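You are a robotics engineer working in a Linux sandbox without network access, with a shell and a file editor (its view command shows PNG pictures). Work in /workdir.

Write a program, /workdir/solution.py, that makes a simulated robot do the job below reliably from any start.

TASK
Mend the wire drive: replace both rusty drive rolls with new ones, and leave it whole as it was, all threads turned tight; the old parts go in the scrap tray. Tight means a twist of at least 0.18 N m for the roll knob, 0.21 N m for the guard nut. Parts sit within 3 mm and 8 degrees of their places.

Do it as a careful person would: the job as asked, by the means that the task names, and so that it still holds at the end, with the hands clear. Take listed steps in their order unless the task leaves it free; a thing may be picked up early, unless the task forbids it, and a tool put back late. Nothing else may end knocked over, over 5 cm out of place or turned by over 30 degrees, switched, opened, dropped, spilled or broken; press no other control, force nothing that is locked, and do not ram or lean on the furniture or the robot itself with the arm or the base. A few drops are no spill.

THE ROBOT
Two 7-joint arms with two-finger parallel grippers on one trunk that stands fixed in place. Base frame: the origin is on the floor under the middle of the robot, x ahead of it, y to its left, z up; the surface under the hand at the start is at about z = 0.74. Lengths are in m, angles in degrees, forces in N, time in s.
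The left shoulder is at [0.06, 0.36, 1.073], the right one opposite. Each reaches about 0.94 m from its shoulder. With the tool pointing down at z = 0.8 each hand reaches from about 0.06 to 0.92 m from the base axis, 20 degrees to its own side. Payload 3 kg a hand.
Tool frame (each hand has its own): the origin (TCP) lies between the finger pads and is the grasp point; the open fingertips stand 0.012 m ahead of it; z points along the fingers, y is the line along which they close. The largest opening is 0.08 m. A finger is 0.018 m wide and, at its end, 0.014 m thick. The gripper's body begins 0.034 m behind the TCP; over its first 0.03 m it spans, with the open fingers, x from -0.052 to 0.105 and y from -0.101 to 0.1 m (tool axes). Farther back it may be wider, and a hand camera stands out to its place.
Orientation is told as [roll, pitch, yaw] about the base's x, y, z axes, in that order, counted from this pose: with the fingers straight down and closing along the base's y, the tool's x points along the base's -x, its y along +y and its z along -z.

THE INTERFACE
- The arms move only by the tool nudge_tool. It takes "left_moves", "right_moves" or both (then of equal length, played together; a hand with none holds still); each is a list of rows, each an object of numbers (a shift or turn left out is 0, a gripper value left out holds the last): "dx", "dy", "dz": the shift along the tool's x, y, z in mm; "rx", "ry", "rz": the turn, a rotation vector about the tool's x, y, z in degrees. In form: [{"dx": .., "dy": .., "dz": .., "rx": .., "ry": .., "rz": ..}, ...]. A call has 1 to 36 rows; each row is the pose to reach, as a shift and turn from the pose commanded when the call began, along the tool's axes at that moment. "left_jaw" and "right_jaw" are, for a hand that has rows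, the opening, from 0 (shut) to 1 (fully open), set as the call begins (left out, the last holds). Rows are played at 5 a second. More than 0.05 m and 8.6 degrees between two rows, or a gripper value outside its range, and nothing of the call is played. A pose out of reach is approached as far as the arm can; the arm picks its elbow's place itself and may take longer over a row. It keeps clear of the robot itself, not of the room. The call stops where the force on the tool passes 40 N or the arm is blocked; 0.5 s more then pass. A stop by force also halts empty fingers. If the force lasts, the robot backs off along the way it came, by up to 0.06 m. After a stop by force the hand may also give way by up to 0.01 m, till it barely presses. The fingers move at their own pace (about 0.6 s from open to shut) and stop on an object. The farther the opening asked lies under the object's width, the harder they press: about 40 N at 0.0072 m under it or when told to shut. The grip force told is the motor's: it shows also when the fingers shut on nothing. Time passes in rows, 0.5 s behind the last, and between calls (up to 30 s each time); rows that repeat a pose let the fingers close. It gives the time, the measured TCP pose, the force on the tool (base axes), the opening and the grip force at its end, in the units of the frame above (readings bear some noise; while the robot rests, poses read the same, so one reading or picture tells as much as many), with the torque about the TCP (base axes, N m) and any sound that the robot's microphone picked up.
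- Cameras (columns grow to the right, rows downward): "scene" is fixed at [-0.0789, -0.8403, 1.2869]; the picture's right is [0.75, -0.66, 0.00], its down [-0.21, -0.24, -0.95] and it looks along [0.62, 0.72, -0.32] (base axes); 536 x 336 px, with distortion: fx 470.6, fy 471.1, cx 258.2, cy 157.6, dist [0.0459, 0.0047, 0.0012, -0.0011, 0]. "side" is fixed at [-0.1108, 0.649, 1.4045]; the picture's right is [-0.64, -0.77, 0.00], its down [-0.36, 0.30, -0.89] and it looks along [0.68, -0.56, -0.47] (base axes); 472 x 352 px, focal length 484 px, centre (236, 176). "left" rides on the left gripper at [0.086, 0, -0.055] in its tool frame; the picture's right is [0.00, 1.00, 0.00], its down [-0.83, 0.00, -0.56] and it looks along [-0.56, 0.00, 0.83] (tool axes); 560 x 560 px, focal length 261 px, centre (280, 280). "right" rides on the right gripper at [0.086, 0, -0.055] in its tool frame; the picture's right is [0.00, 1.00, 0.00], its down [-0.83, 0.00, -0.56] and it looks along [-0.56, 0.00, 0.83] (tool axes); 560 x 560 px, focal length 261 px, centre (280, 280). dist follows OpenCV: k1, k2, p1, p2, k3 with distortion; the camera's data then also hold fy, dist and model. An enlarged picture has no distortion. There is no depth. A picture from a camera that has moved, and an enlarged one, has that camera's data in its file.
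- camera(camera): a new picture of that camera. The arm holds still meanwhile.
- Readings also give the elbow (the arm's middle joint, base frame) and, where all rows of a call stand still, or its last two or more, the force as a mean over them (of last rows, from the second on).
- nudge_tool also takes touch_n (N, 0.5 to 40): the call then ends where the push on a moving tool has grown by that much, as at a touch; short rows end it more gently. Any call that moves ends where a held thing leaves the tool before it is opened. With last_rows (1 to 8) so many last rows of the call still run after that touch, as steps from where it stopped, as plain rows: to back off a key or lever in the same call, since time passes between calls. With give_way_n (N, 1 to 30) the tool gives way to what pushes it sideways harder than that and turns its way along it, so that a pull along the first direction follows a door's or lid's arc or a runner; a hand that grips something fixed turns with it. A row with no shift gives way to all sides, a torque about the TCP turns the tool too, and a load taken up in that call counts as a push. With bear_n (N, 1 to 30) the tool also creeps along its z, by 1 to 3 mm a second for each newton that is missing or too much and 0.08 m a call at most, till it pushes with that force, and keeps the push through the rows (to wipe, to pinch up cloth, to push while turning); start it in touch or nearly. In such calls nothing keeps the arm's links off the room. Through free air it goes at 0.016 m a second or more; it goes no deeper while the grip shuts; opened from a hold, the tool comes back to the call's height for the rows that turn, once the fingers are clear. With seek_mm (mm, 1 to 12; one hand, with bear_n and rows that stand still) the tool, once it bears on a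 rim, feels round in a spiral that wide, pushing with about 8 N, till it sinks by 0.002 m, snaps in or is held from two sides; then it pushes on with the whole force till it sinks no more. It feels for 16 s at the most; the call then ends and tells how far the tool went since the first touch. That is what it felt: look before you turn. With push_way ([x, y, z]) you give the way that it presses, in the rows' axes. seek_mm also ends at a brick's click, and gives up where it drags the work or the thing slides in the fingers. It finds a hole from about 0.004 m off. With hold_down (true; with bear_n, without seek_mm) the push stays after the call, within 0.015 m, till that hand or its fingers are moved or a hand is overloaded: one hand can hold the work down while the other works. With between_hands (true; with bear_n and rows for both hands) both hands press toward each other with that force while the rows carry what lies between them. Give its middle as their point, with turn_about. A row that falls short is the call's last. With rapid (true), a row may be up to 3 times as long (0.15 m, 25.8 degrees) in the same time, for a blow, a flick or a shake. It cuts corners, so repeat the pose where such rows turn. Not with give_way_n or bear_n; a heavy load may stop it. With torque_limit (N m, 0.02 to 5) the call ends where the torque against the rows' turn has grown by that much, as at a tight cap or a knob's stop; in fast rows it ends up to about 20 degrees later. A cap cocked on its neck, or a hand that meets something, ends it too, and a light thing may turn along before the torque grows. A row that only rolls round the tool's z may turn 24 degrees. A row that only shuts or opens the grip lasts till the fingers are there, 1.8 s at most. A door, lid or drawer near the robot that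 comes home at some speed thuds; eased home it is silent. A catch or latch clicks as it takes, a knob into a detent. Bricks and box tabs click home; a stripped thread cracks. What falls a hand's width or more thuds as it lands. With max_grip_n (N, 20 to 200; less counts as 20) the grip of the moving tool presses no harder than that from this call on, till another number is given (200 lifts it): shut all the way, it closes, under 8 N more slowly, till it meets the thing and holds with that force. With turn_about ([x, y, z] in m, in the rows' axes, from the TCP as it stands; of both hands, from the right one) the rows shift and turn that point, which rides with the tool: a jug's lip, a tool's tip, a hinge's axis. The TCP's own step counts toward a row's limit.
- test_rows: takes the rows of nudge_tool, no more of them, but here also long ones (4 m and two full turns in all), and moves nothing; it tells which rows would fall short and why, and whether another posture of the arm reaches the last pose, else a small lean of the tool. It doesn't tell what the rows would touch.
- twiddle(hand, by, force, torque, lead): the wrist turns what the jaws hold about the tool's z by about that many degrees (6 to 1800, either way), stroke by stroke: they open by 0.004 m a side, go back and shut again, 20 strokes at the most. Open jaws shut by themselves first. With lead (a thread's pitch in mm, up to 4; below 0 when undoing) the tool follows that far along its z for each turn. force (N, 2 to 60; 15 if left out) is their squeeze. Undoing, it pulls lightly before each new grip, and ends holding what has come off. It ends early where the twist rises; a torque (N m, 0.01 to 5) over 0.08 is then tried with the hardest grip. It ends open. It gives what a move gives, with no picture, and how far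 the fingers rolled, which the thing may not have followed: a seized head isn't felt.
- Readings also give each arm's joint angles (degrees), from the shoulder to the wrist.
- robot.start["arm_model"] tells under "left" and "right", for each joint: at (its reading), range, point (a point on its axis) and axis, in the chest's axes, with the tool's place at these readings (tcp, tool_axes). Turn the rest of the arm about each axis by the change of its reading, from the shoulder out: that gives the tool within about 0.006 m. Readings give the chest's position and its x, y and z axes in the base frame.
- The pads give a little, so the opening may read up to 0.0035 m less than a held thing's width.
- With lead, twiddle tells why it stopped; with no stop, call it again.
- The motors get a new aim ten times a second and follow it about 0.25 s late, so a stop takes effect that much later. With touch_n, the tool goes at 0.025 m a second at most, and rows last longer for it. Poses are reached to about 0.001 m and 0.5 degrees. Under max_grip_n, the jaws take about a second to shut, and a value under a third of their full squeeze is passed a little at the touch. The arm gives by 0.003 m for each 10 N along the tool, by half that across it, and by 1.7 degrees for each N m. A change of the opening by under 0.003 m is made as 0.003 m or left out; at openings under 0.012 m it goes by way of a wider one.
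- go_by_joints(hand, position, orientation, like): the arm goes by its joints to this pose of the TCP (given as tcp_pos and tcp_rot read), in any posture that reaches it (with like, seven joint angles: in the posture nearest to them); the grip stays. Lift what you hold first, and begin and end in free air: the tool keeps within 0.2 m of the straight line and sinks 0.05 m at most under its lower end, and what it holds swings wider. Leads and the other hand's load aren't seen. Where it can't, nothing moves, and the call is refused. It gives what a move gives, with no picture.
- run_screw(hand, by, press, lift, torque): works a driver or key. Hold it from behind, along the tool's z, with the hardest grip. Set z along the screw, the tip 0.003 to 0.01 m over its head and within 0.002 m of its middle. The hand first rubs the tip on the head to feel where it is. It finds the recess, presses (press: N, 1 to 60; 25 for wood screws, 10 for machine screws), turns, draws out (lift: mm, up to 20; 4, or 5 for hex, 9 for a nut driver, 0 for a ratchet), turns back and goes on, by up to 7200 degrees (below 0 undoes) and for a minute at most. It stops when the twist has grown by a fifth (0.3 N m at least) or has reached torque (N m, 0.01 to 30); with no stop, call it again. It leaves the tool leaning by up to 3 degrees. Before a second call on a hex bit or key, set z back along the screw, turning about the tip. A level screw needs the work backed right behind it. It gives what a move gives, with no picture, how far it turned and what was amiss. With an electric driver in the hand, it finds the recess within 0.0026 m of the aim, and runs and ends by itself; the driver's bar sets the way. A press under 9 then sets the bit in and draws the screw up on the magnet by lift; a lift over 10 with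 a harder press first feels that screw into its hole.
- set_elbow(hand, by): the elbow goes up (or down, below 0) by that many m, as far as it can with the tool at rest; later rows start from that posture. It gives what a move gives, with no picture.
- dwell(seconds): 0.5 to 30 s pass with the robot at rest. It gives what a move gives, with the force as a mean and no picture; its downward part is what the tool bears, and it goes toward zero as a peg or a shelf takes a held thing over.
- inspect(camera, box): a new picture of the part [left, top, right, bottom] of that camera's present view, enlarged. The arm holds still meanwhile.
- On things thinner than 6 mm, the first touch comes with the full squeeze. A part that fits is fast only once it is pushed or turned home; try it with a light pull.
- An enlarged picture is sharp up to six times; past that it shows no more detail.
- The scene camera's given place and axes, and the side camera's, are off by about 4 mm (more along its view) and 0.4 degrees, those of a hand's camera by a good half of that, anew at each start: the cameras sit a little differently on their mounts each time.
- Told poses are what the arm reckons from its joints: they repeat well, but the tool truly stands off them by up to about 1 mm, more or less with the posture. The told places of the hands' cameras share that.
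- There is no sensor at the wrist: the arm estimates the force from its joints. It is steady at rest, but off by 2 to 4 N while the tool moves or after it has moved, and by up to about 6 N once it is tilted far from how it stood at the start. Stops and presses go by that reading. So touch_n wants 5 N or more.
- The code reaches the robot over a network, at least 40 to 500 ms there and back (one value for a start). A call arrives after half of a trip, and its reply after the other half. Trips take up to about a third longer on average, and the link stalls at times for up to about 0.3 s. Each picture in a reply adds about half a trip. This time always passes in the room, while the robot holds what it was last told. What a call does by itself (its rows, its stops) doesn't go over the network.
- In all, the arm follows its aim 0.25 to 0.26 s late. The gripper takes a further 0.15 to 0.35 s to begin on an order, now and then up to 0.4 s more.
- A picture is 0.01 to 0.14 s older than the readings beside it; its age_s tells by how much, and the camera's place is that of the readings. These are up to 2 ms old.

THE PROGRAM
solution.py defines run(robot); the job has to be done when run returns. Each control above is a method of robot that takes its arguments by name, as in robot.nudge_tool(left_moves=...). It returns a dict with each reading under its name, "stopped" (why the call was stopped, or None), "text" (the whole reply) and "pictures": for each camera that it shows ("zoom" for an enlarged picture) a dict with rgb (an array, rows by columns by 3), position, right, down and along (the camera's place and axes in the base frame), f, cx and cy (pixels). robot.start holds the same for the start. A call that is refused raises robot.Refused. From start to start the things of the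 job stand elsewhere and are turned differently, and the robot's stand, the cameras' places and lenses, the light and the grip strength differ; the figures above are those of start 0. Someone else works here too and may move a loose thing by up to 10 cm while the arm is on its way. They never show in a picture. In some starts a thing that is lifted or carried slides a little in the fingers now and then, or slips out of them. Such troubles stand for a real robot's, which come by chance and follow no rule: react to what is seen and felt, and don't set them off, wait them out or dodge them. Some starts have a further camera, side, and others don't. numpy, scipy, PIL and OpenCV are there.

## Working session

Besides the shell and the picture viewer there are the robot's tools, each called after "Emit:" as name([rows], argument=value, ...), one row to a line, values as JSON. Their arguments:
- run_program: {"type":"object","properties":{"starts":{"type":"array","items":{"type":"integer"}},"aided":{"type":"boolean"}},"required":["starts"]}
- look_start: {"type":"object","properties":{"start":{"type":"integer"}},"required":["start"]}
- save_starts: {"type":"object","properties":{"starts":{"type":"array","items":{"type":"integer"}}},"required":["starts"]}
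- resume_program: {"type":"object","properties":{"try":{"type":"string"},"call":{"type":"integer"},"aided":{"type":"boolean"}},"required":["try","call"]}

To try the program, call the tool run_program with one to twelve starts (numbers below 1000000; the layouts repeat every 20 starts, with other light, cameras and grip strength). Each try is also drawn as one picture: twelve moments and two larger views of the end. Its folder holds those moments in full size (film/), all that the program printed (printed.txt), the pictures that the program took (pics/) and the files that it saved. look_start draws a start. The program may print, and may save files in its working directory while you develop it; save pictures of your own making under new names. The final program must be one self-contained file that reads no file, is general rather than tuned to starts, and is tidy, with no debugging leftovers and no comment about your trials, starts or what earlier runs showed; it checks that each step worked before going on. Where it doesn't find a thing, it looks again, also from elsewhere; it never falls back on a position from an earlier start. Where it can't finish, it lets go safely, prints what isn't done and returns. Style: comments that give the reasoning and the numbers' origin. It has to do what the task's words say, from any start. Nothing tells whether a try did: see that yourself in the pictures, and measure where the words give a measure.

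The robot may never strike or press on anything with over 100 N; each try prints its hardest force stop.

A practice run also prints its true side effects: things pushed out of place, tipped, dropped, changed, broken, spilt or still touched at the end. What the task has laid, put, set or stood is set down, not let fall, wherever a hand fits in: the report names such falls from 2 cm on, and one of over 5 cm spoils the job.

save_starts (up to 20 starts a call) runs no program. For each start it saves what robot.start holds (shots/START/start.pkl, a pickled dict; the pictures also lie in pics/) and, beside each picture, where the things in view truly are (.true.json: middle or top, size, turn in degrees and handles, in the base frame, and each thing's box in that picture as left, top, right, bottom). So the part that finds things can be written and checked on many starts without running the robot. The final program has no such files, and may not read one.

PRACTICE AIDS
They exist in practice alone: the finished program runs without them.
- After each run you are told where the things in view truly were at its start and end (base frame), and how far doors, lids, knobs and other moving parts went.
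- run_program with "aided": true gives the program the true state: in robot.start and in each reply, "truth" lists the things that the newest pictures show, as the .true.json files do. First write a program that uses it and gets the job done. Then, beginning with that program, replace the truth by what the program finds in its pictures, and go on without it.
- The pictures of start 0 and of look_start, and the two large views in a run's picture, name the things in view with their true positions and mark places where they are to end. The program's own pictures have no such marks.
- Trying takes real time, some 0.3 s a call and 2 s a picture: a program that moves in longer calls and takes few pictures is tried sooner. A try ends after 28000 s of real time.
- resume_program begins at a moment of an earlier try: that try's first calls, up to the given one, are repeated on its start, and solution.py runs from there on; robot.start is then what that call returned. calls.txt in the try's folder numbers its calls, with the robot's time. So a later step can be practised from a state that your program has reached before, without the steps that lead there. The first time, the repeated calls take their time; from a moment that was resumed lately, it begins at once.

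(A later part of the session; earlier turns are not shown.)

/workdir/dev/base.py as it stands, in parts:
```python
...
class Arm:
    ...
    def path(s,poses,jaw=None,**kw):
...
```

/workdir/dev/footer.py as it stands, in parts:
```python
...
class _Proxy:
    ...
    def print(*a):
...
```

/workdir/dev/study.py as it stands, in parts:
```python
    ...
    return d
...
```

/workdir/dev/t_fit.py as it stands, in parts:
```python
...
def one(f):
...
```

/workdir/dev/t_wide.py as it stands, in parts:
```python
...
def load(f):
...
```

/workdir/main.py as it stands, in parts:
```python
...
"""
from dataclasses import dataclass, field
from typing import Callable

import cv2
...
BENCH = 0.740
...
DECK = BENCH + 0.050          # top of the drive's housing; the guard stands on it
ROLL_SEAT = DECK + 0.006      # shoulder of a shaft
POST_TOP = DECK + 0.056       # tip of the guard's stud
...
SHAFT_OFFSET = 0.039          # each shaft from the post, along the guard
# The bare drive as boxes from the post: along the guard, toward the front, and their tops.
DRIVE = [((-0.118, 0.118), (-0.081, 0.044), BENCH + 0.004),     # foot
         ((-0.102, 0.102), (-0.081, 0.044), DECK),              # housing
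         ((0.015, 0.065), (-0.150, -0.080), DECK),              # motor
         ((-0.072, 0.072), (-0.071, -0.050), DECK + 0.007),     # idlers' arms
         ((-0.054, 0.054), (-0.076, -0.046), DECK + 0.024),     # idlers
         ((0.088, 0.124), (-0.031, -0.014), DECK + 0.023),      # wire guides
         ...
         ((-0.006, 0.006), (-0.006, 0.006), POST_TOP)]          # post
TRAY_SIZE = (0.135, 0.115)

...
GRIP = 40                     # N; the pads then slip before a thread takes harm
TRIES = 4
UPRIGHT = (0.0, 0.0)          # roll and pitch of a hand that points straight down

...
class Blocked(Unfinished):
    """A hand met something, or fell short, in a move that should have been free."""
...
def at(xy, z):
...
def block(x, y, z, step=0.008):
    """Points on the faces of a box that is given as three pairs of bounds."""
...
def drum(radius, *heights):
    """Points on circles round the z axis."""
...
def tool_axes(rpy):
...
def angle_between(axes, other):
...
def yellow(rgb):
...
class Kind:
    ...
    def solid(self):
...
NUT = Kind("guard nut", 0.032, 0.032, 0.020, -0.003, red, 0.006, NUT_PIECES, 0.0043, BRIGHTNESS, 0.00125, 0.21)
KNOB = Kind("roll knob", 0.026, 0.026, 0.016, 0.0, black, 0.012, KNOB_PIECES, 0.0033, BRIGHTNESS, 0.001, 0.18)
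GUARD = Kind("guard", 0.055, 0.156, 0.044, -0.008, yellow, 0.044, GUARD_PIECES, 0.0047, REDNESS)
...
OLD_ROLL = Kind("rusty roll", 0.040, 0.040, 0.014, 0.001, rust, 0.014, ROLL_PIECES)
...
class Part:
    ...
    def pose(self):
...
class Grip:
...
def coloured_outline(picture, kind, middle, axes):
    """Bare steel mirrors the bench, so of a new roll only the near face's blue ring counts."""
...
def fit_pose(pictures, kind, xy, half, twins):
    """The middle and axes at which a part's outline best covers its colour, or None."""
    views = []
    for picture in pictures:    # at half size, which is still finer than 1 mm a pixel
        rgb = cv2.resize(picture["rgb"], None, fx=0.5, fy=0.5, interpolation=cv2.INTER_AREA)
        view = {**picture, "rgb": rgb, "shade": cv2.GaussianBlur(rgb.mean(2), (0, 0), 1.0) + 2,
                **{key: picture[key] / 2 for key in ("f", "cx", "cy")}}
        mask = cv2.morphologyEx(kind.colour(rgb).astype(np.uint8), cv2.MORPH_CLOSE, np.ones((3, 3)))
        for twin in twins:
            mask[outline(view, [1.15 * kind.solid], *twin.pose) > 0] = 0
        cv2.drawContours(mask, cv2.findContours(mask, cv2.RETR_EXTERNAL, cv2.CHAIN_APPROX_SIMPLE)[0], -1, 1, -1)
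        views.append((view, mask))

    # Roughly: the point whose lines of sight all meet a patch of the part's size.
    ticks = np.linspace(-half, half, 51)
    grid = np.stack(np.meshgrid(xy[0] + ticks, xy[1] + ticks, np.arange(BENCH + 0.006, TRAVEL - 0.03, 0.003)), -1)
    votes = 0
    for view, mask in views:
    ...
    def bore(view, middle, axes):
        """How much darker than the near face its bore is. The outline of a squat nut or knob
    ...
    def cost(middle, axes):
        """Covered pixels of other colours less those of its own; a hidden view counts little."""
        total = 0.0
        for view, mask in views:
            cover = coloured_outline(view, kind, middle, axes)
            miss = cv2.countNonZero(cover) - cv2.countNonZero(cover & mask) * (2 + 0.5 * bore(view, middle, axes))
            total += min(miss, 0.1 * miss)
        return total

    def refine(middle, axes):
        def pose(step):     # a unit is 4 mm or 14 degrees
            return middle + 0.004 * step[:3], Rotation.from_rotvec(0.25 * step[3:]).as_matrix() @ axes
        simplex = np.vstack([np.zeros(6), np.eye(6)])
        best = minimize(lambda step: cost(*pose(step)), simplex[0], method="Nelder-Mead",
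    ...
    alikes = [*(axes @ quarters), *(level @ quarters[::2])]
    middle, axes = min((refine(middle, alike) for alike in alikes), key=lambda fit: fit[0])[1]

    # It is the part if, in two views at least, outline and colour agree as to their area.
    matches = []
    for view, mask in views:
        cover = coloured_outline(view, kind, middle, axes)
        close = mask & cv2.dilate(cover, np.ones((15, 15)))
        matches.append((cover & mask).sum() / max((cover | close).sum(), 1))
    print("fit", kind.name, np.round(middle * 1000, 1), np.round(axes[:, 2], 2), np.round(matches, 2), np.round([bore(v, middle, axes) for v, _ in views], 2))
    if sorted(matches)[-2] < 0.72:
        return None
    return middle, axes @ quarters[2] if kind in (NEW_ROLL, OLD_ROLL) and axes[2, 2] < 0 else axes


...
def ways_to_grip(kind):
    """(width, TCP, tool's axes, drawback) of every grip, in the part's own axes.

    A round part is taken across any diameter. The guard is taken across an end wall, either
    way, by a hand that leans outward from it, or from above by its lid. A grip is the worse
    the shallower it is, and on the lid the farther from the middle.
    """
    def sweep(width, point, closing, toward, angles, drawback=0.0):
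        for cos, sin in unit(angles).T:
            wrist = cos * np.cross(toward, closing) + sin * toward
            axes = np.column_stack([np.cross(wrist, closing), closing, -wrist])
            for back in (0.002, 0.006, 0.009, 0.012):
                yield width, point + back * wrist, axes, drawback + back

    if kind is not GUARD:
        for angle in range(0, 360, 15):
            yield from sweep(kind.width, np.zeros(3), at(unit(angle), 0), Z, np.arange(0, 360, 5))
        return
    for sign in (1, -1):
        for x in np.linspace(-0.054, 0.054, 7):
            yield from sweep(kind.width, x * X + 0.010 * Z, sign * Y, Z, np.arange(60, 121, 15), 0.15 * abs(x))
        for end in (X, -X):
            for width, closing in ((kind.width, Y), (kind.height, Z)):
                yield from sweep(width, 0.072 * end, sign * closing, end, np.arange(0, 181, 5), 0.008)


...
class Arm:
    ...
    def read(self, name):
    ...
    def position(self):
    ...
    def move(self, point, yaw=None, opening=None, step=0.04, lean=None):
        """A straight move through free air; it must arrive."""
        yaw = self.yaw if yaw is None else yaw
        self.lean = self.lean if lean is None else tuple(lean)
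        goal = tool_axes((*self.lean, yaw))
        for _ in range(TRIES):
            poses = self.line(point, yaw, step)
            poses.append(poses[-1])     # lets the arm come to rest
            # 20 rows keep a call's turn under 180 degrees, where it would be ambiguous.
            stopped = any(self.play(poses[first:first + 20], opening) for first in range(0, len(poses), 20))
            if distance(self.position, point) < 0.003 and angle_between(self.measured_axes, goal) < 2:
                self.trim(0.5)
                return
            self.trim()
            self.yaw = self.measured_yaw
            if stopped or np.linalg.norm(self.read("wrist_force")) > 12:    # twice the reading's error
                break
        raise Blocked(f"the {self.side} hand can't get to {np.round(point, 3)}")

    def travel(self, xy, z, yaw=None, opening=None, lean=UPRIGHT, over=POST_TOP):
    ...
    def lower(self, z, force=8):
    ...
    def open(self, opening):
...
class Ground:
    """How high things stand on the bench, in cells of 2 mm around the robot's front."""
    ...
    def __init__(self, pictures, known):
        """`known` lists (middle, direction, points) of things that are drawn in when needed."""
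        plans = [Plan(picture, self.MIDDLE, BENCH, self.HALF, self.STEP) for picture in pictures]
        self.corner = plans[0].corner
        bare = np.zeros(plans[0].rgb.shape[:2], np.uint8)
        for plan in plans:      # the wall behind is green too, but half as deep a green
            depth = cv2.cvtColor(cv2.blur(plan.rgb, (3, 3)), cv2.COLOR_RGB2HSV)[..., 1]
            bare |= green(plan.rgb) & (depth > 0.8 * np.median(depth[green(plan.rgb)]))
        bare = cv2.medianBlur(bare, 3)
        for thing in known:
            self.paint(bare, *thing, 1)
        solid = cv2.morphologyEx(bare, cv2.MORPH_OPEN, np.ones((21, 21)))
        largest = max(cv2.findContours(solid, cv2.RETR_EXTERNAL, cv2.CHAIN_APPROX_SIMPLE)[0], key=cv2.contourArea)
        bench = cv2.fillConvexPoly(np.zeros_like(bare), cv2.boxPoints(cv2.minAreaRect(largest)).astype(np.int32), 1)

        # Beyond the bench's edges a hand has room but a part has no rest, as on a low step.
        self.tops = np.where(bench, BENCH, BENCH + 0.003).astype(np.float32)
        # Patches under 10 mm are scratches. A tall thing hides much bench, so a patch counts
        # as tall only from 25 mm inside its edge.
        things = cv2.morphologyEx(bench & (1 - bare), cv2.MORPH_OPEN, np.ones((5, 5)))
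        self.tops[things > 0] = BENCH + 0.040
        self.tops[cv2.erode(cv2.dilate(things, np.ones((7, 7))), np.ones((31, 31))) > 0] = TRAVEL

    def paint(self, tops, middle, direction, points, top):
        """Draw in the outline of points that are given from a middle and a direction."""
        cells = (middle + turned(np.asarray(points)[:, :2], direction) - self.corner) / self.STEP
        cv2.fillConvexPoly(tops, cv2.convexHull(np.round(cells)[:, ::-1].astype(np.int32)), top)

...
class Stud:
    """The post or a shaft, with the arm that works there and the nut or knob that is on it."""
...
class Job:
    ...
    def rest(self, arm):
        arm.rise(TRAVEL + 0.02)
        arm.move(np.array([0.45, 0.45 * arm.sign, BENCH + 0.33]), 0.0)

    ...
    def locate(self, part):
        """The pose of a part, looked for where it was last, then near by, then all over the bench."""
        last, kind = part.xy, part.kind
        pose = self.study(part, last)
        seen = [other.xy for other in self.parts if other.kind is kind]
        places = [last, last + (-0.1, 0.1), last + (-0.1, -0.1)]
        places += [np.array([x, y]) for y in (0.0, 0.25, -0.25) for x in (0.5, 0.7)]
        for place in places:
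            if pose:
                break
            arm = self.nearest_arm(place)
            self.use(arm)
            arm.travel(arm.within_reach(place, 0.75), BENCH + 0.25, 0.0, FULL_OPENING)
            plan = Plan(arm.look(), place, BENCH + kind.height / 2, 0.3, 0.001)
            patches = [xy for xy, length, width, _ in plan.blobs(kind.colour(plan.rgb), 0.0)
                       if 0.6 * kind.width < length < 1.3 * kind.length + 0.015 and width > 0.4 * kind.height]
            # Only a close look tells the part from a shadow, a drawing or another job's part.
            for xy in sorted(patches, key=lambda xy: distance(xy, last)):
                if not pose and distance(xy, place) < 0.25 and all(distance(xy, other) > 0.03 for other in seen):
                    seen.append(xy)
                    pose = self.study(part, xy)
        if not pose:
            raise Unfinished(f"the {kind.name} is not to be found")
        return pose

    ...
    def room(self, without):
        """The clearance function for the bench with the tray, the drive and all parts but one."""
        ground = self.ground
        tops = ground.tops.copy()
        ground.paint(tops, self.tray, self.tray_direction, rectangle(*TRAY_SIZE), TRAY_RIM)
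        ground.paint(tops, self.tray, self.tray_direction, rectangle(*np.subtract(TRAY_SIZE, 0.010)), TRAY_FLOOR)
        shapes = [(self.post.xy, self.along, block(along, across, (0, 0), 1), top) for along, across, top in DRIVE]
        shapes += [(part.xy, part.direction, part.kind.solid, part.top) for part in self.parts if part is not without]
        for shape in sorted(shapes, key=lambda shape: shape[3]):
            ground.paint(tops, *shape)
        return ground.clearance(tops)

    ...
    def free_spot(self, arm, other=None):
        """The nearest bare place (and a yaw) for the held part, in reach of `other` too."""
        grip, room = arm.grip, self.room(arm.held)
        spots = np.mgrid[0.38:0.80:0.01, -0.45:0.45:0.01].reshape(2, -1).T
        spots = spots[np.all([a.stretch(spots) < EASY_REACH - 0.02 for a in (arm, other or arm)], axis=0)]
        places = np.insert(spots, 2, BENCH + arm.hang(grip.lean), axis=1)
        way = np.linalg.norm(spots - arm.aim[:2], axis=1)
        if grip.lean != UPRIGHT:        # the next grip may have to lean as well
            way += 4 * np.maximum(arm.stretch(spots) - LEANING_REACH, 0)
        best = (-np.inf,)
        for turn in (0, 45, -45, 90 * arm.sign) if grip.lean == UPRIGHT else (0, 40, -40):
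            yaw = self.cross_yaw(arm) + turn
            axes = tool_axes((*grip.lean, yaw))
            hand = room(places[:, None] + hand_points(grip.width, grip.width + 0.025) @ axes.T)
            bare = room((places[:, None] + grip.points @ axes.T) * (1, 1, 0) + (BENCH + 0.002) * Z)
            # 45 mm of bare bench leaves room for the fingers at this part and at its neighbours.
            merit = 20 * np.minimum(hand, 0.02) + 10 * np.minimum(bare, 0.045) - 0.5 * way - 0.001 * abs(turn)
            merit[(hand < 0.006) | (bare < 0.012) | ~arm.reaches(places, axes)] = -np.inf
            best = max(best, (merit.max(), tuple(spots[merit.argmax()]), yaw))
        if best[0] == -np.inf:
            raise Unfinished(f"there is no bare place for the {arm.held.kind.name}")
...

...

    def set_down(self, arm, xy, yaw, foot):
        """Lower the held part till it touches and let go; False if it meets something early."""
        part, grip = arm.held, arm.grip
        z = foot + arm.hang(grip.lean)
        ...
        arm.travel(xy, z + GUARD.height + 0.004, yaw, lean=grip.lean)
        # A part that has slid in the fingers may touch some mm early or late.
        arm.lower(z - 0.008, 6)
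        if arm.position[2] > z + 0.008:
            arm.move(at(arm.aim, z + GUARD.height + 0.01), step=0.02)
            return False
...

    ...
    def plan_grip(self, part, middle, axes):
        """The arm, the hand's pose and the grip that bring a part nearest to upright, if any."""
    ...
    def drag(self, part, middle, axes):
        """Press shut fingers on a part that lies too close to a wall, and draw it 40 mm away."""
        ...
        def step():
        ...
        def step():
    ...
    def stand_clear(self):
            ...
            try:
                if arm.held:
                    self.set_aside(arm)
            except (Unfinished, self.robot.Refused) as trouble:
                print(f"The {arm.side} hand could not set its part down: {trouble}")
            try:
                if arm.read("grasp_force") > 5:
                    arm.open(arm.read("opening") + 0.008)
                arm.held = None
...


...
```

View /workdir/v/m.png

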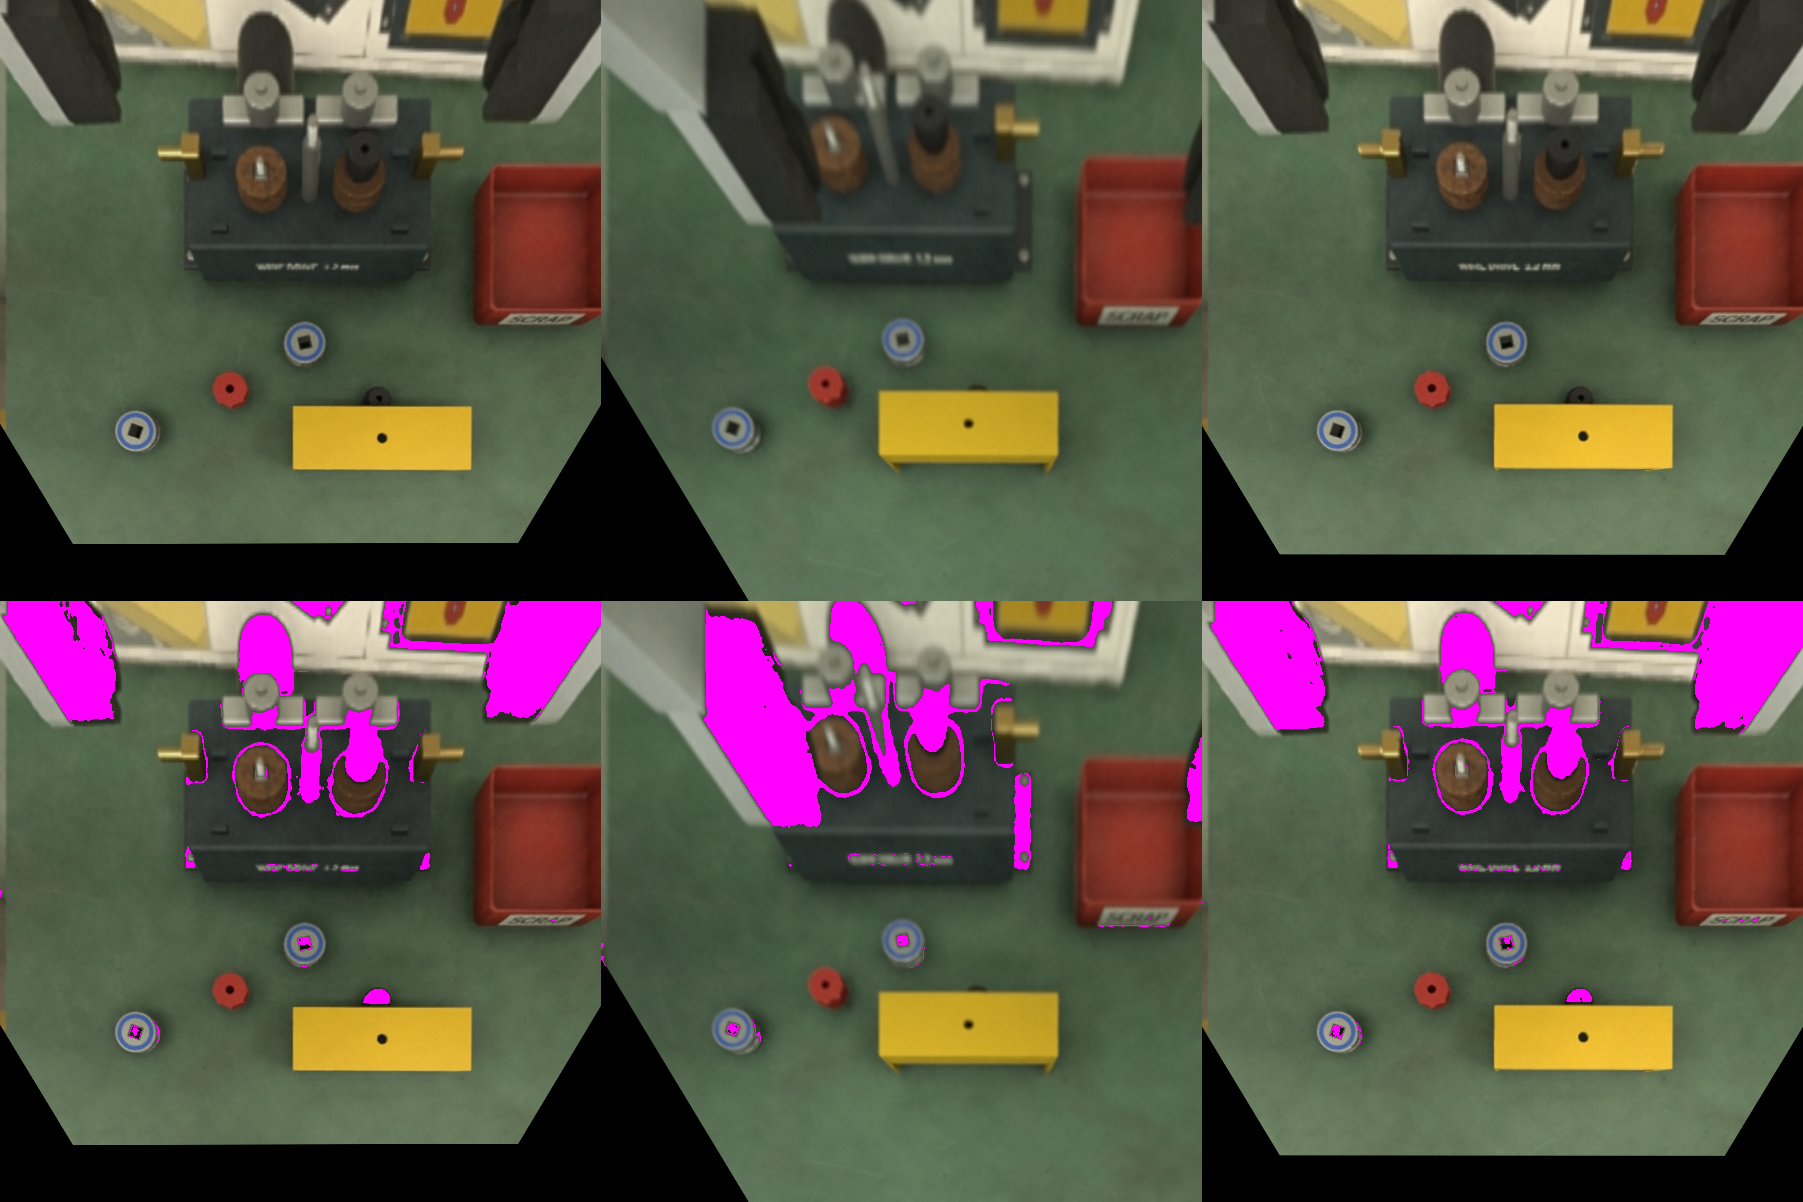

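```bash
cd /workdir; cp main.py dev/main_v2.py; python - <<'E'
s=open('main.py').read()
def rep(a,b,n=1):
    global s
    assert s.count(a)==n,(s.count(a),a)
    s=s.replace(a,b)

# drive model
i=s.index("# The bare drive as boxes"); j=s.index("TRAY_SIZE =")
s=s[:i]+'''# The bare drive, from the post: along the guard, toward the front, and how high.
DRIVE_BOXES = [((-0.118, 0.118), (-0.081, 0.044), BENCH + 0.004),       # foot
               ((-0.102, 0.102), (-0.081, 0.044), DECK),                # housing
               ((0.015, 0.065), (-0.150, -0.080), DECK),                # motor
               ((-0.072, 0.072), (-0.071, -0.050), DECK + 0.007),       # idlers' arms
               ((0.088, 0.124), (-0.031, -0.014), DECK + 0.023),        # wire guides
               ((-0.124, -0.088), (-0.031, -0.014), DECK + 0.023)]
DRIVE_DRUMS = [((SHAFT_OFFSET, -0.061), 0.015, DECK + 0.024),           # idlers: middle and radius
               ((-SHAFT_OFFSET, -0.061), 0.015, DECK + 0.024),
               ((SHAFT_OFFSET, 0.0), 0.007, DECK + 0.029),              # shafts
               ((-SHAFT_OFFSET, 0.0), 0.007, DECK + 0.029),
               ((0.0, 0.0), 0.006, POST_TOP)]                           # post
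'''+s[j:]
rep('''        shapes = [(self.post.xy, self.along, block(along, across, (0, 0), 1), top) for along, across, top in DRIVE]
''','''        drive = [(block(along, across, (0, 0), 1), top) for along, across, top in DRIVE_BOXES]
        drive += [(drum(radius, 0) + at(middle, 0), top) for middle, radius, top in DRIVE_DRUMS]
        shapes = [(self.post.xy, self.along, points, top) for points, top in drive]
''')

# fit: occlusion and bench
rep('''        view = {**picture, "rgb": rgb, "shade": cv2.GaussianBlur(rgb.mean(2), (0, 0), 1.0) + 2,
                **{key: picture[key] / 2 for key in ("f", "cx", "cy")}}
''','''        view = {**picture, "rgb": rgb, "shade": cv2.GaussianBlur(rgb.mean(2), (0, 0), 1.0) + 2,
                **{key: picture[key] / 2 for key in ("f", "cx", "cy")}}
        # The guard may hide a small part, so its pixels speak neither for nor against one.
        view["open"] = 1 - cv2.dilate(np.uint8(yellow(rgb) & (kind is not GUARD)), np.ones((3, 3)))
''')
rep('''            cover = coloured_outline(view, kind, middle, axes)
            miss =''','''            cover = coloured_outline(view, kind, middle, axes) & view["open"]
            miss =''')
rep('''        def pose(step):     # a unit is 4 mm or 14 degrees
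            return middle + 0.004 * step[:3], Rotation.from_rotvec(0.25 * step[3:]).as_matrix() @ axes
''','''        def pose(step):     # a unit is 4 mm or 14 degrees; no part sinks into the bench
            place, turn = middle + 0.004 * step[:3], Rotation.from_rotvec(0.25 * step[3:]).as_matrix() @ axes
            return at(place, max(place[2], BENCH - (solid @ turn[2]).min())), turn
''')
rep('''    views = []
    for picture in pictures:    # at half''','''    views, solid = [], kind.solid
    for picture in pictures:    # at half''')
rep("[1.15 * kind.solid]","[1.15 * solid]")
rep('''        matches.append((cover & mask).sum() / max((cover | close).sum(), 1))
''','''        matches.append((cover & mask).sum() / max((cover & view["open"] | close).sum(), 0.7 * cover.sum(), 1))
''')

# grips off the middle
rep('''    way, by a hand that leans outward from it, or from above by its lid. A grip is the worse
    the shallower it is, and on the lid the farther from the middle.
''','''    way, by a hand that leans outward from it, or from above by its lid. A grip is the worse
    the shallower it is and the farther from the middle; the pads, 18 mm wide, allow 5 mm.
''')
rep('''            for back in (0.002, 0.006, 0.009, 0.012):
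                yield width, point + back * wrist, axes, drawback + back
''','''            for back, aside in product((0.002, 0.006, 0.009, 0.012), (0,) if kind is GUARD else (0, 0.005, -0.005)):
                yield width, point + back * wrist + aside * axes[:, 0], axes, drawback + back + 4 * abs(aside)
''')
rep("from dataclasses import dataclass, field\n","from dataclasses import dataclass, field\nfrom itertools import product\n")

# failed move keeps the lean it has
rep('''                break
        raise Blocked(f"the {self.side} hand can't get to''','''                break
        if angle_between(self.axes, tool_axes((*self.lean, self.yaw))) > 2:
            self.lean = tuple(self.read("tcp_rot")[:2])
        raise Blocked(f"the {self.side} hand can't get to''')
rep("np.array([0.45, 0.45 * arm.sign, BENCH + 0.33])","np.array([0.36, 0.58 * arm.sign, BENCH + 0.33])")

# wide search on the bench only
rep('''        # Beyond the bench's edges a hand has room''','''        self.edge = cv2.boxPoints(cv2.minAreaRect(largest))
        bench = cv2.fillConvexPoly(np.zeros_like(bare), self.edge.astype(np.int32), 1)

        # Beyond the bench's edges a hand has room''')
rep('''        bench = cv2.fillConvexPoly(np.zeros_like(bare), cv2.boxPoints(cv2.minAreaRect(largest)).astype(np.int32), 1)

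''','')
rep('''    def paint(self, tops,''','''    def on_bench(self, xy):
        return cv2.pointPolygonTest(self.edge, tuple((xy - self.corner)[::-1] / self.STEP), False) > 0

    def paint(self, tops,''')
rep('''                       if 0.6 * kind.width < length < 1.3 * kind.length + 0.015 and width > 0.4 * kind.height]''',
'''                       if 0.6 * kind.width < length < 1.3 * kind.length + 0.015 and width > 0.4 * kind.height
                       and self.ground.on_bench(xy)]''')
rep('''        if grip.lean != UPRIGHT:        # the next grip may have to lean as well''','''        if arm.held.lost:       # the next grip may have to lean''')

# early touch
rep('''    def set_down(self, arm, xy, yaw, foot):
        """Lower the held part till it touches and let go; False if it meets something early."""
''','''    def set_down(self, arm, xy, yaw, foot, leeway=SLIDE):
        """Lower the held part till it touches and let go; False if that is over `leeway` early."""
''')
rep('''        # A part that has slid in the fingers may touch some mm early or late.
        arm.lower(z - 0.008, 6)
        if arm.position[2] > z + 0.008:
''','''        arm.lower(z - 0.008, 6)     # a part that has slid up in the fingers touches late
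        if arm.position[2] > z + leeway:
''')
rep('''        for _ in range(TRIES):
            xy, yaw = self.free_spot(arm, other)
            if self.set_down(arm, xy, yaw, BENCH):
''','''        # If it touches early at one bare place after another, it has tipped in the fingers.
        for leeway in (SLIDE, SLIDE, 2 * SLIDE, 3 * SLIDE):
            xy, yaw = self.free_spot(arm, other)
            if self.set_down(arm, xy, yaw, BENCH, leeway):
''')
rep('''TRIES = 4
''','''SLIDE = 0.0125                # a roll that slides farther leaves the fingers; no loose thing is so low
TRIES = 4
''')
rep('''                if arm.read("grasp_force") > 5:
''','''                if arm.held:
                    arm.lower(BENCH, 6)
                if arm.read("grasp_force") > 5:
''')
open('main.py','w').write(s)
E
cd dev; time python t_fit.py all 028 | cut -c1-190; cat t_plan.py
```

```text
Counter({'ok': 109, 'none': 55, 'FALSE': 36, 'MISS': 1})
FALSE 028_start12:13 guard nut (([ 609.8, -129.6, 746.5]), ([-0., -0., -1.]), ([0.81, 0.83, 0.89, 0.86]), ([0.18, 0.33, 0.47, 0.43]))
FALSE 028_start12:15 guard nut (([ 609.1, -130.5, 746.5]), ([-0., 0., -1.]), ([0.83, 0.86, 0.88, 0.85]), ([0.22, 0.43, 0.47, 0.42]))
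FALSE 028_start12:16 guard nut (([ 610. , -129.9, 746.5]), ([ 0., 0., -1.]), ([0.82, 0.84, 0.89, 0.85]), ([0.23, 0.36, 0.45, 0.42]))
FALSE 028_start12:18 guard (([643.9, 17.5, 762.2]), ([-0., 0., 1.]), ([0.94, 0.97, 0.96, 0.98]), ([0., 0., 0., 0.]))
FALSE 028_start12:19 guard (([644.1, 18.3, 762.2]), ([ 0., -0., 1.]), ([0.98, 0.97, 0.98, 0.91]), ([0., 0., 0., 0.]))
FALSE 028_start12:20 guard (([541.2, 1.4, 762.2]), ([ 0., -0., 1.]), ([0.94, 0.97, 0.98, 0.97]), ([0., 0., 0., 0.]))
FALSE 028_start12:22 roll knob (([ 685.7, -135.7, 752.9]), ([ 0.26, -0.97, 0. ]), ([0.75, 0.75, 0.78, 0.66]), ([0.45, 0. , 0.23, 0. ]))
FALSE 028_start12:23 roll knob (([ 453.3, -108.2, 746. ]), ([ 0., 0., -1.]), ([0.85, 0.84, 0.83, 0.8 ]), ([0.54, 0.58, 0.67, 0.71]))
FALSE 028_start12:25 roll knob (([624.2, -65.1, 746. ]), ([-0., 0., -1.]), ([0.83, 0.85, 0.83, 0.75]), ([0.75, 0.73, 0.75, 0.77]))
FALSE 028_start12:26 roll knob (([ 529.1, -140.5, 746. ]), ([ 0., 0., -1.]), ([0.73, 0.81, 0.85, 0.84]), ([0.74, 0.69, 0.57, 0.61]))
FALSE 028_start12:27 roll knob (([ 528.4, -236.6, 753. ]), ([ 0.08, -1. , 0. ]), ([0.79, 0.84, 0.78, 0.83]), ([0.02, 0.43, 0.1 , 0.19]))
FALSE 028_start12:28 roll knob (([ 529.7, -245.8, 746. ]), ([-0., 0., -1.]), ([0.8 , 0.84, 0.84, 0.85]), ([0.38, 0.39, 0.52, 0.45]))
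FALSE 028_start15:2 guard (([ 712.2, -365.5, 771.8]), ([ 0.22, 0.95, -0.23]), ([0.81, 0.34, 0.94, 0.79]), ([0., 0., 0., 0.]))
FALSE 028_start15:18 guard nut (([ 519.9, -169.4, 746.5]), ([-0., 0., -1.]), ([0.91, 0.92, 0.94, 0.93]), ([0.81, 0.78, 0.7 , 0.78]))
FALSE 028_start16:14 guard (([ 581.7, -134.9, 764.9]), ([ 0.09, 0.05, -0.99]), ([0.91, 0.91, 0.99, 0.96]), ([0., 0., 0., 0.]))
FALSE 028_start16:15 guard (([ 582.6, -134.2, 763.1]), ([ 0.02, 0. , -1. ]), ([0.97, 0.98, 0.96, 0.93]), ([0., 0., 0., 0.]))
FALSE 028_start16:16 guard (([ 620.4, -106.1, 818.1]), ([-0.01, 1. , -0. ]), ([0.93, 0.96, 0.97, 0.96]), ([0., 0., 0., 0.]))
FALSE 028_start16:17 guard (([429.3, -27.3, 762.6]), ([ 0.02, -0. , 1. ]), ([0.99, 0.98, 0.97, 0.95]), ([0., 0., 0., 0.]))
FALSE 028_start16:19 roll knob (([ 687. , -250.8, 747.3]), ([ 0.06, -0.07, -1. ]), ([0.92, 0.9 , 0.64, 0.75]), ([0.72, 0.71, 0.79, 0.83]))
FALSE 028_start16:20 roll knob (([ 650.2, -218.5, 746.5]), ([-0.04, 0.02, -1. ]), ([0.78, 0.84, 0.88, 0.88]), ([0.76, 0.8 , 0.74, 0.76]))
FALSE 028_start16:21 roll knob (([ 596. , -227.7, 753.9]), ([ 0.04, -1. , -0.06]), ([0.81, 0.89, 0.93, 0.88]), ([0.09, 0.36, 0.16, 0.45]))
FALSE 028_start16:22 roll knob (([ 598. , -230. , 750.7]), ([0.07, 0.01, 1. ]), ([0.82, 0.87, 0.88, 0.89]), ([0.77, 0.78, 0.72, 0.75]))
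FALSE 028_start16:23 roll knob (([ 679.6, -100.1, 750.4]), ([-0.03, 0.03, 1. ]), ([0.25, 0.78, 0.85, 0.86]), ([0.11, 0.72, 0.79, 0.79]))
FALSE 028_start16:24 roll knob (([ 679.6, -100.2, 750.8]), ([-0.01, 0.09, 1. ]), ([0.89, 0.9 , 0.84, 0.74]), ([0.72, 0.69, 0.81, 0.8 ]))
FALSE 028_start16:25 guard (([554.4, 87.3, 762.4]), ([0.01, 0. , 1. ]), ([0.95, 0.98, 0.98, 0.99]), ([0., 0., 0., 0.]))
FALSE 028_start16:26 guard (([555.1, 86.7, 762.5]), ([0.01, 0.01, 1. ]), ([0.99, 0.98, 0.98, 0.96]), ([0., 0., 0., 0.]))
FALSE 028_start16:27 guard (([429.6, 78.5, 762.7]), ([-0.01, 0. , 1. ]), ([0.99, 0.98, 0.97, 0.96]), ([0., 0., 0., 0.]))
FALSE 028_start16:28 new roll (([673.2, -16.8, 748.1]), ([ 0.01, -0.02, -1. ]), ([0.95, 0.96, 0.96, 0.96]), ([0., 0., 0., 0.]))
MISS 028_start3:2 roll knob [([0.501, -0.075, 0.748], 180)](([501. , -74.2, 746. ]), ([-0., 0., -1.]), ([0.54, 0.07, 0.69, 0.76]), ([0.82, 0. , 0.75, 0.8 ]))
FALSE 028_start3:26 rusty roll (([ 431.2, -130.6, 747.2]), ([ 0.01, -0. , -1. ]), ([0.93, 0.93, 0.93, 0.94]), ([0., 0., 0., 0.]))
FALSE 028_start3:27 guard nut (([475.7, 86.5, 754.1]), ([-0.04, 0.02, 1. ]), ([0.95, 0.94, 0.93, 0.93]), ([0.78, 0.73, 0.8 , 0.81]))
FALSE 028_start3:28 guard nut (([ 586.8, -107.6, 753.8]), ([-0.03, -0.01, 1. ]), ([0.89, 0.95, 0.92, 0.57]), ([0.74, 0.74, 0.82, 0.78]))
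FALSE 028_start3:29 guard nut (([ 586.9, -107.7, 753.7]), ([0.01, 0.02, 1. ]), ([0.81, 0.93, 0.96, 0.92]), ([0.83, 0.78, 0.68, 0.73]))
FALSE 028_start3:30 guard nut (([707.5, 6.5, 804.3]), ([ 0. , -0.03, 1. ]), ([0.93, 0.96, 0.96, 0.96]), ([0.72, 0.65, 0.67, 0.85]))
FALSE 028_start3:31 guard nut (([707.2, 6.4, 804.1]), ([-0.01, -0.02, 1. ]), ([0.97, 0.93, 0.96, 0.97]), ([0.84, 0.76, 0.7 , 0.76]))
FALSE 028_start9:6 guard (([616.6, -1.4, 762.6]), ([ 0.02, 0. , -1. ]), ([0.77, 0.92, 0.99, 0.99]), ([0., 0., 0., 0.]))
FALSE 028_start9:7 guard (([617.4, -1.4, 762.1]), ([ 0., 0., -1.]), ([0.97, 0.97, 0.97, 0.88]), ([0., 0., 0., 0.]))
import sys,time; sys.path.insert(0,'.')
from main import *
import pickle
class R: pass
r=R(); r.start=pickle.load(open('shots/0/start.pkl','rb'))
job=Job(r); g=Ground.__new__(Ground); g.corner=np.array([-.1,-.7]); g.tops=np.full((701,701),BENCH,np.float32); job.ground=g
job.tray,job.tray_direction=np.array([.7,-.23]),0.; job.along=90.
job.post=Stud('p',np.array([.716,0.]),0,job.arms[0],None); job.active=job.arms[0]
Rx=lambda a:Rotation.from_euler('x',a,degrees=True).as_matrix(); Ry=lambda a:Rotation.from_euler('y',a,degrees=True).as_matrix()
for kind,axs in ((GUARD,(np.eye(3),Rx(180),Rx(90),Ry(90))),(NUT,(np.eye(3),Rx(180),Rx(90))),(KNOB,(Rx(180),Rx(90))),(NEW_ROLL,(Rx(90),))):
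  for ax in axs:
    for xy in ((.55,.05),(.716-.044-kind.width/2-.002,0.)):
        a=about_z(90)@ax; z=BENCH-(kind.solid@a.T)[:,2].min(); t=time.time()
        print(kind.name,np.round(a[:,2]),xy,end=' ')
        try:
            arm,p,an,gr=job.plan_grip(Part(kind,np.array(xy)),at(xy,z),a)
        except ValueError as e: print('none')
arm.take(Part(kind,np.array(xy)),gr); t1=time.time(); print(t1-t,job.free_spot(arm),time.time()-t1)
real	1m30.921s
user	2m56.870s
sys	0m0.931s
```

```bash
cd /workdir; python - <<'E'
s=open('main.py').read()
a='''        matches.append((cover & mask).sum() / max((cover & view["open"] | close).sum(), 0.7 * cover.sum(), 1))
'''
b='''        overlap = (cover & mask).sum() / max((cover & view["open"] | close).sum(), 0.7 * cover.sum(), 1)
        matches.append(overlap + 0.1 * bore(view, middle, axes))
'''
assert a in s; s=s.replace(a,b); open('main.py','w').write(s)
E
cd dev; python t_fit.py knob 028 | grep -v FALSE | cut -c1-190; cd ..; cat > dev/t_nook.py <<'E'
import sys,time; sys.path.insert(0,'.')
from main import *
import pickle
class R: pass
r=R(); r.start=pickle.load(open('shots/0/start.pkl','rb'))
job=Job(r); g=Ground.__new__(Ground); g.corner=np.array([-.1,-.7]); g.tops=np.full((701,701),BENCH,np.float32); job.ground=g
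job.tray,job.tray_direction=np.array([.7,-.23]),0.; job.along=90.
P=np.array([.716,0.]); job.post=Stud('p',P,0,job.arms[0],None); job.active=job.arms[0]
job.parts=[Part(OLD_ROLL,P+(0,s*.039),ROLL_SEAT) for s in(1,-1)]+[Part(KNOB,P+(0,-.039),ROLL_SEAT+.014)]
Rx=lambda a:Rotation.from_euler('x',a,degrees=True).as_matrix()
job.use=lambda a:None
for a in job.arms: a.travel=a.rise=lambda *x,**k:None; a.lower=lambda *x:False
for kind in (NUT,KNOB,OLD_ROLL):
  for ax in (np.eye(3),Rx(180)):
    for xy in (P+(.042,0.006),P+(.028,0.),P+(-.028,0.)):
        z=DECK-(kind.solid@ax.T)[:,2].min()+(0.004 if kind is OLD_ROLL and xy[0]>.75 else 0); t=time.time()
        print(kind.name,ax[2,2],xy-P,end=' ')
        if not job.plan_grip(Part(kind,xy),at(xy,z),ax):
            try: job.drag(Part(kind,xy),at(xy,z),ax); print('drag')
            except Unfinished: print('NONE')
print(time.time()-t)
E
python dev/t_nook.py
```

```text
guard nut 1.0 [0.042 0.006] plan 56 left [753.   6. 806.] [0. 0. 0.] (0.0, 0.0)
guard nut 1.0 [0.028 0.   ] plan 318 left [749.  -0. 806.] [0. 0. 0.] (0.0, 0.0)
guard nut 1.0 [-0.028  0.   ] plan 319 left [683.   0. 806.] [0. 0. 0.] (0.0, 0.0)
guard nut -1.0 [0.042 0.006] plan -151 left [753.   6. 806.] [   0.    0. -180.] (0.0, 0.0)
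guard nut -1.0 [0.028 0.   ] plan 111 left [749.   0. 806.] [   0.    0. -180.] (0.0, 0.0)
guard nut -1.0 [-0.028  0.   ] plan 213 left [680.  -0. 806.] [ -0. -40.   0.] (0.0, 50.0)
roll knob 1.0 [0.042 0.006] plan 52 left [753.   6. 806.] [0. 0. 0.] (0.0, 0.0)
roll knob 1.0 [0.028 0.   ] plan 314 left [749.  -0. 806.] [0. 0. 0.] (0.0, 0.0)
roll knob 1.0 [-0.028  0.   ] plan 315 left [683.   0. 806.] [0. 0. 0.] (0.0, 0.0)
roll knob -1.0 [0.042 0.006] plan -151 left [753.   6. 805.] [   0.    0. -180.] (0.0, 0.0)
roll knob -1.0 [0.028 0.   ] plan 111 left [749.   0. 805.] [   0.    0. -180.] (0.0, 0.0)
roll knob -1.0 [-0.028  0.   ] plan 183 left [680.   0. 806.] [   0.   60. -180.] (0.0, -30.0)
rusty roll 1.0 [0.042 0.006] plan 49 left [753.   6. 810.] [0. 0. 0.] (0.0, 0.0)
rusty roll 1.0 [0.028 0.   ] plan 311 left [749.  -0. 806.] [0. 0. 0.] (0.0, 0.0)
rusty roll 1.0 [-0.028  0.   ] plan 312 left [683.   0. 806.] [0. 0. 0.] (0.0, 0.0)
rusty roll -1.0 [0.042 0.006] plan 49 left [753.   6. 810.] [   0.    0. -180.] (0.0, 0.0)
rusty roll -1.0 [0.028 0.   ] plan 311 left [749.   0. 806.] [   0.    0. -180.] (0.0, 0.0)
rusty roll -1.0 [-0.028  0.   ] plan 312 left [683.   0. 806.] [   0.    0. -180.] (0.0, 0.0)
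0.7023947238922119
```

```bash
cd /workdir; cat main.py dev/footer.py > solution.py; python -c "import solution"
```

```text
(no output)
```

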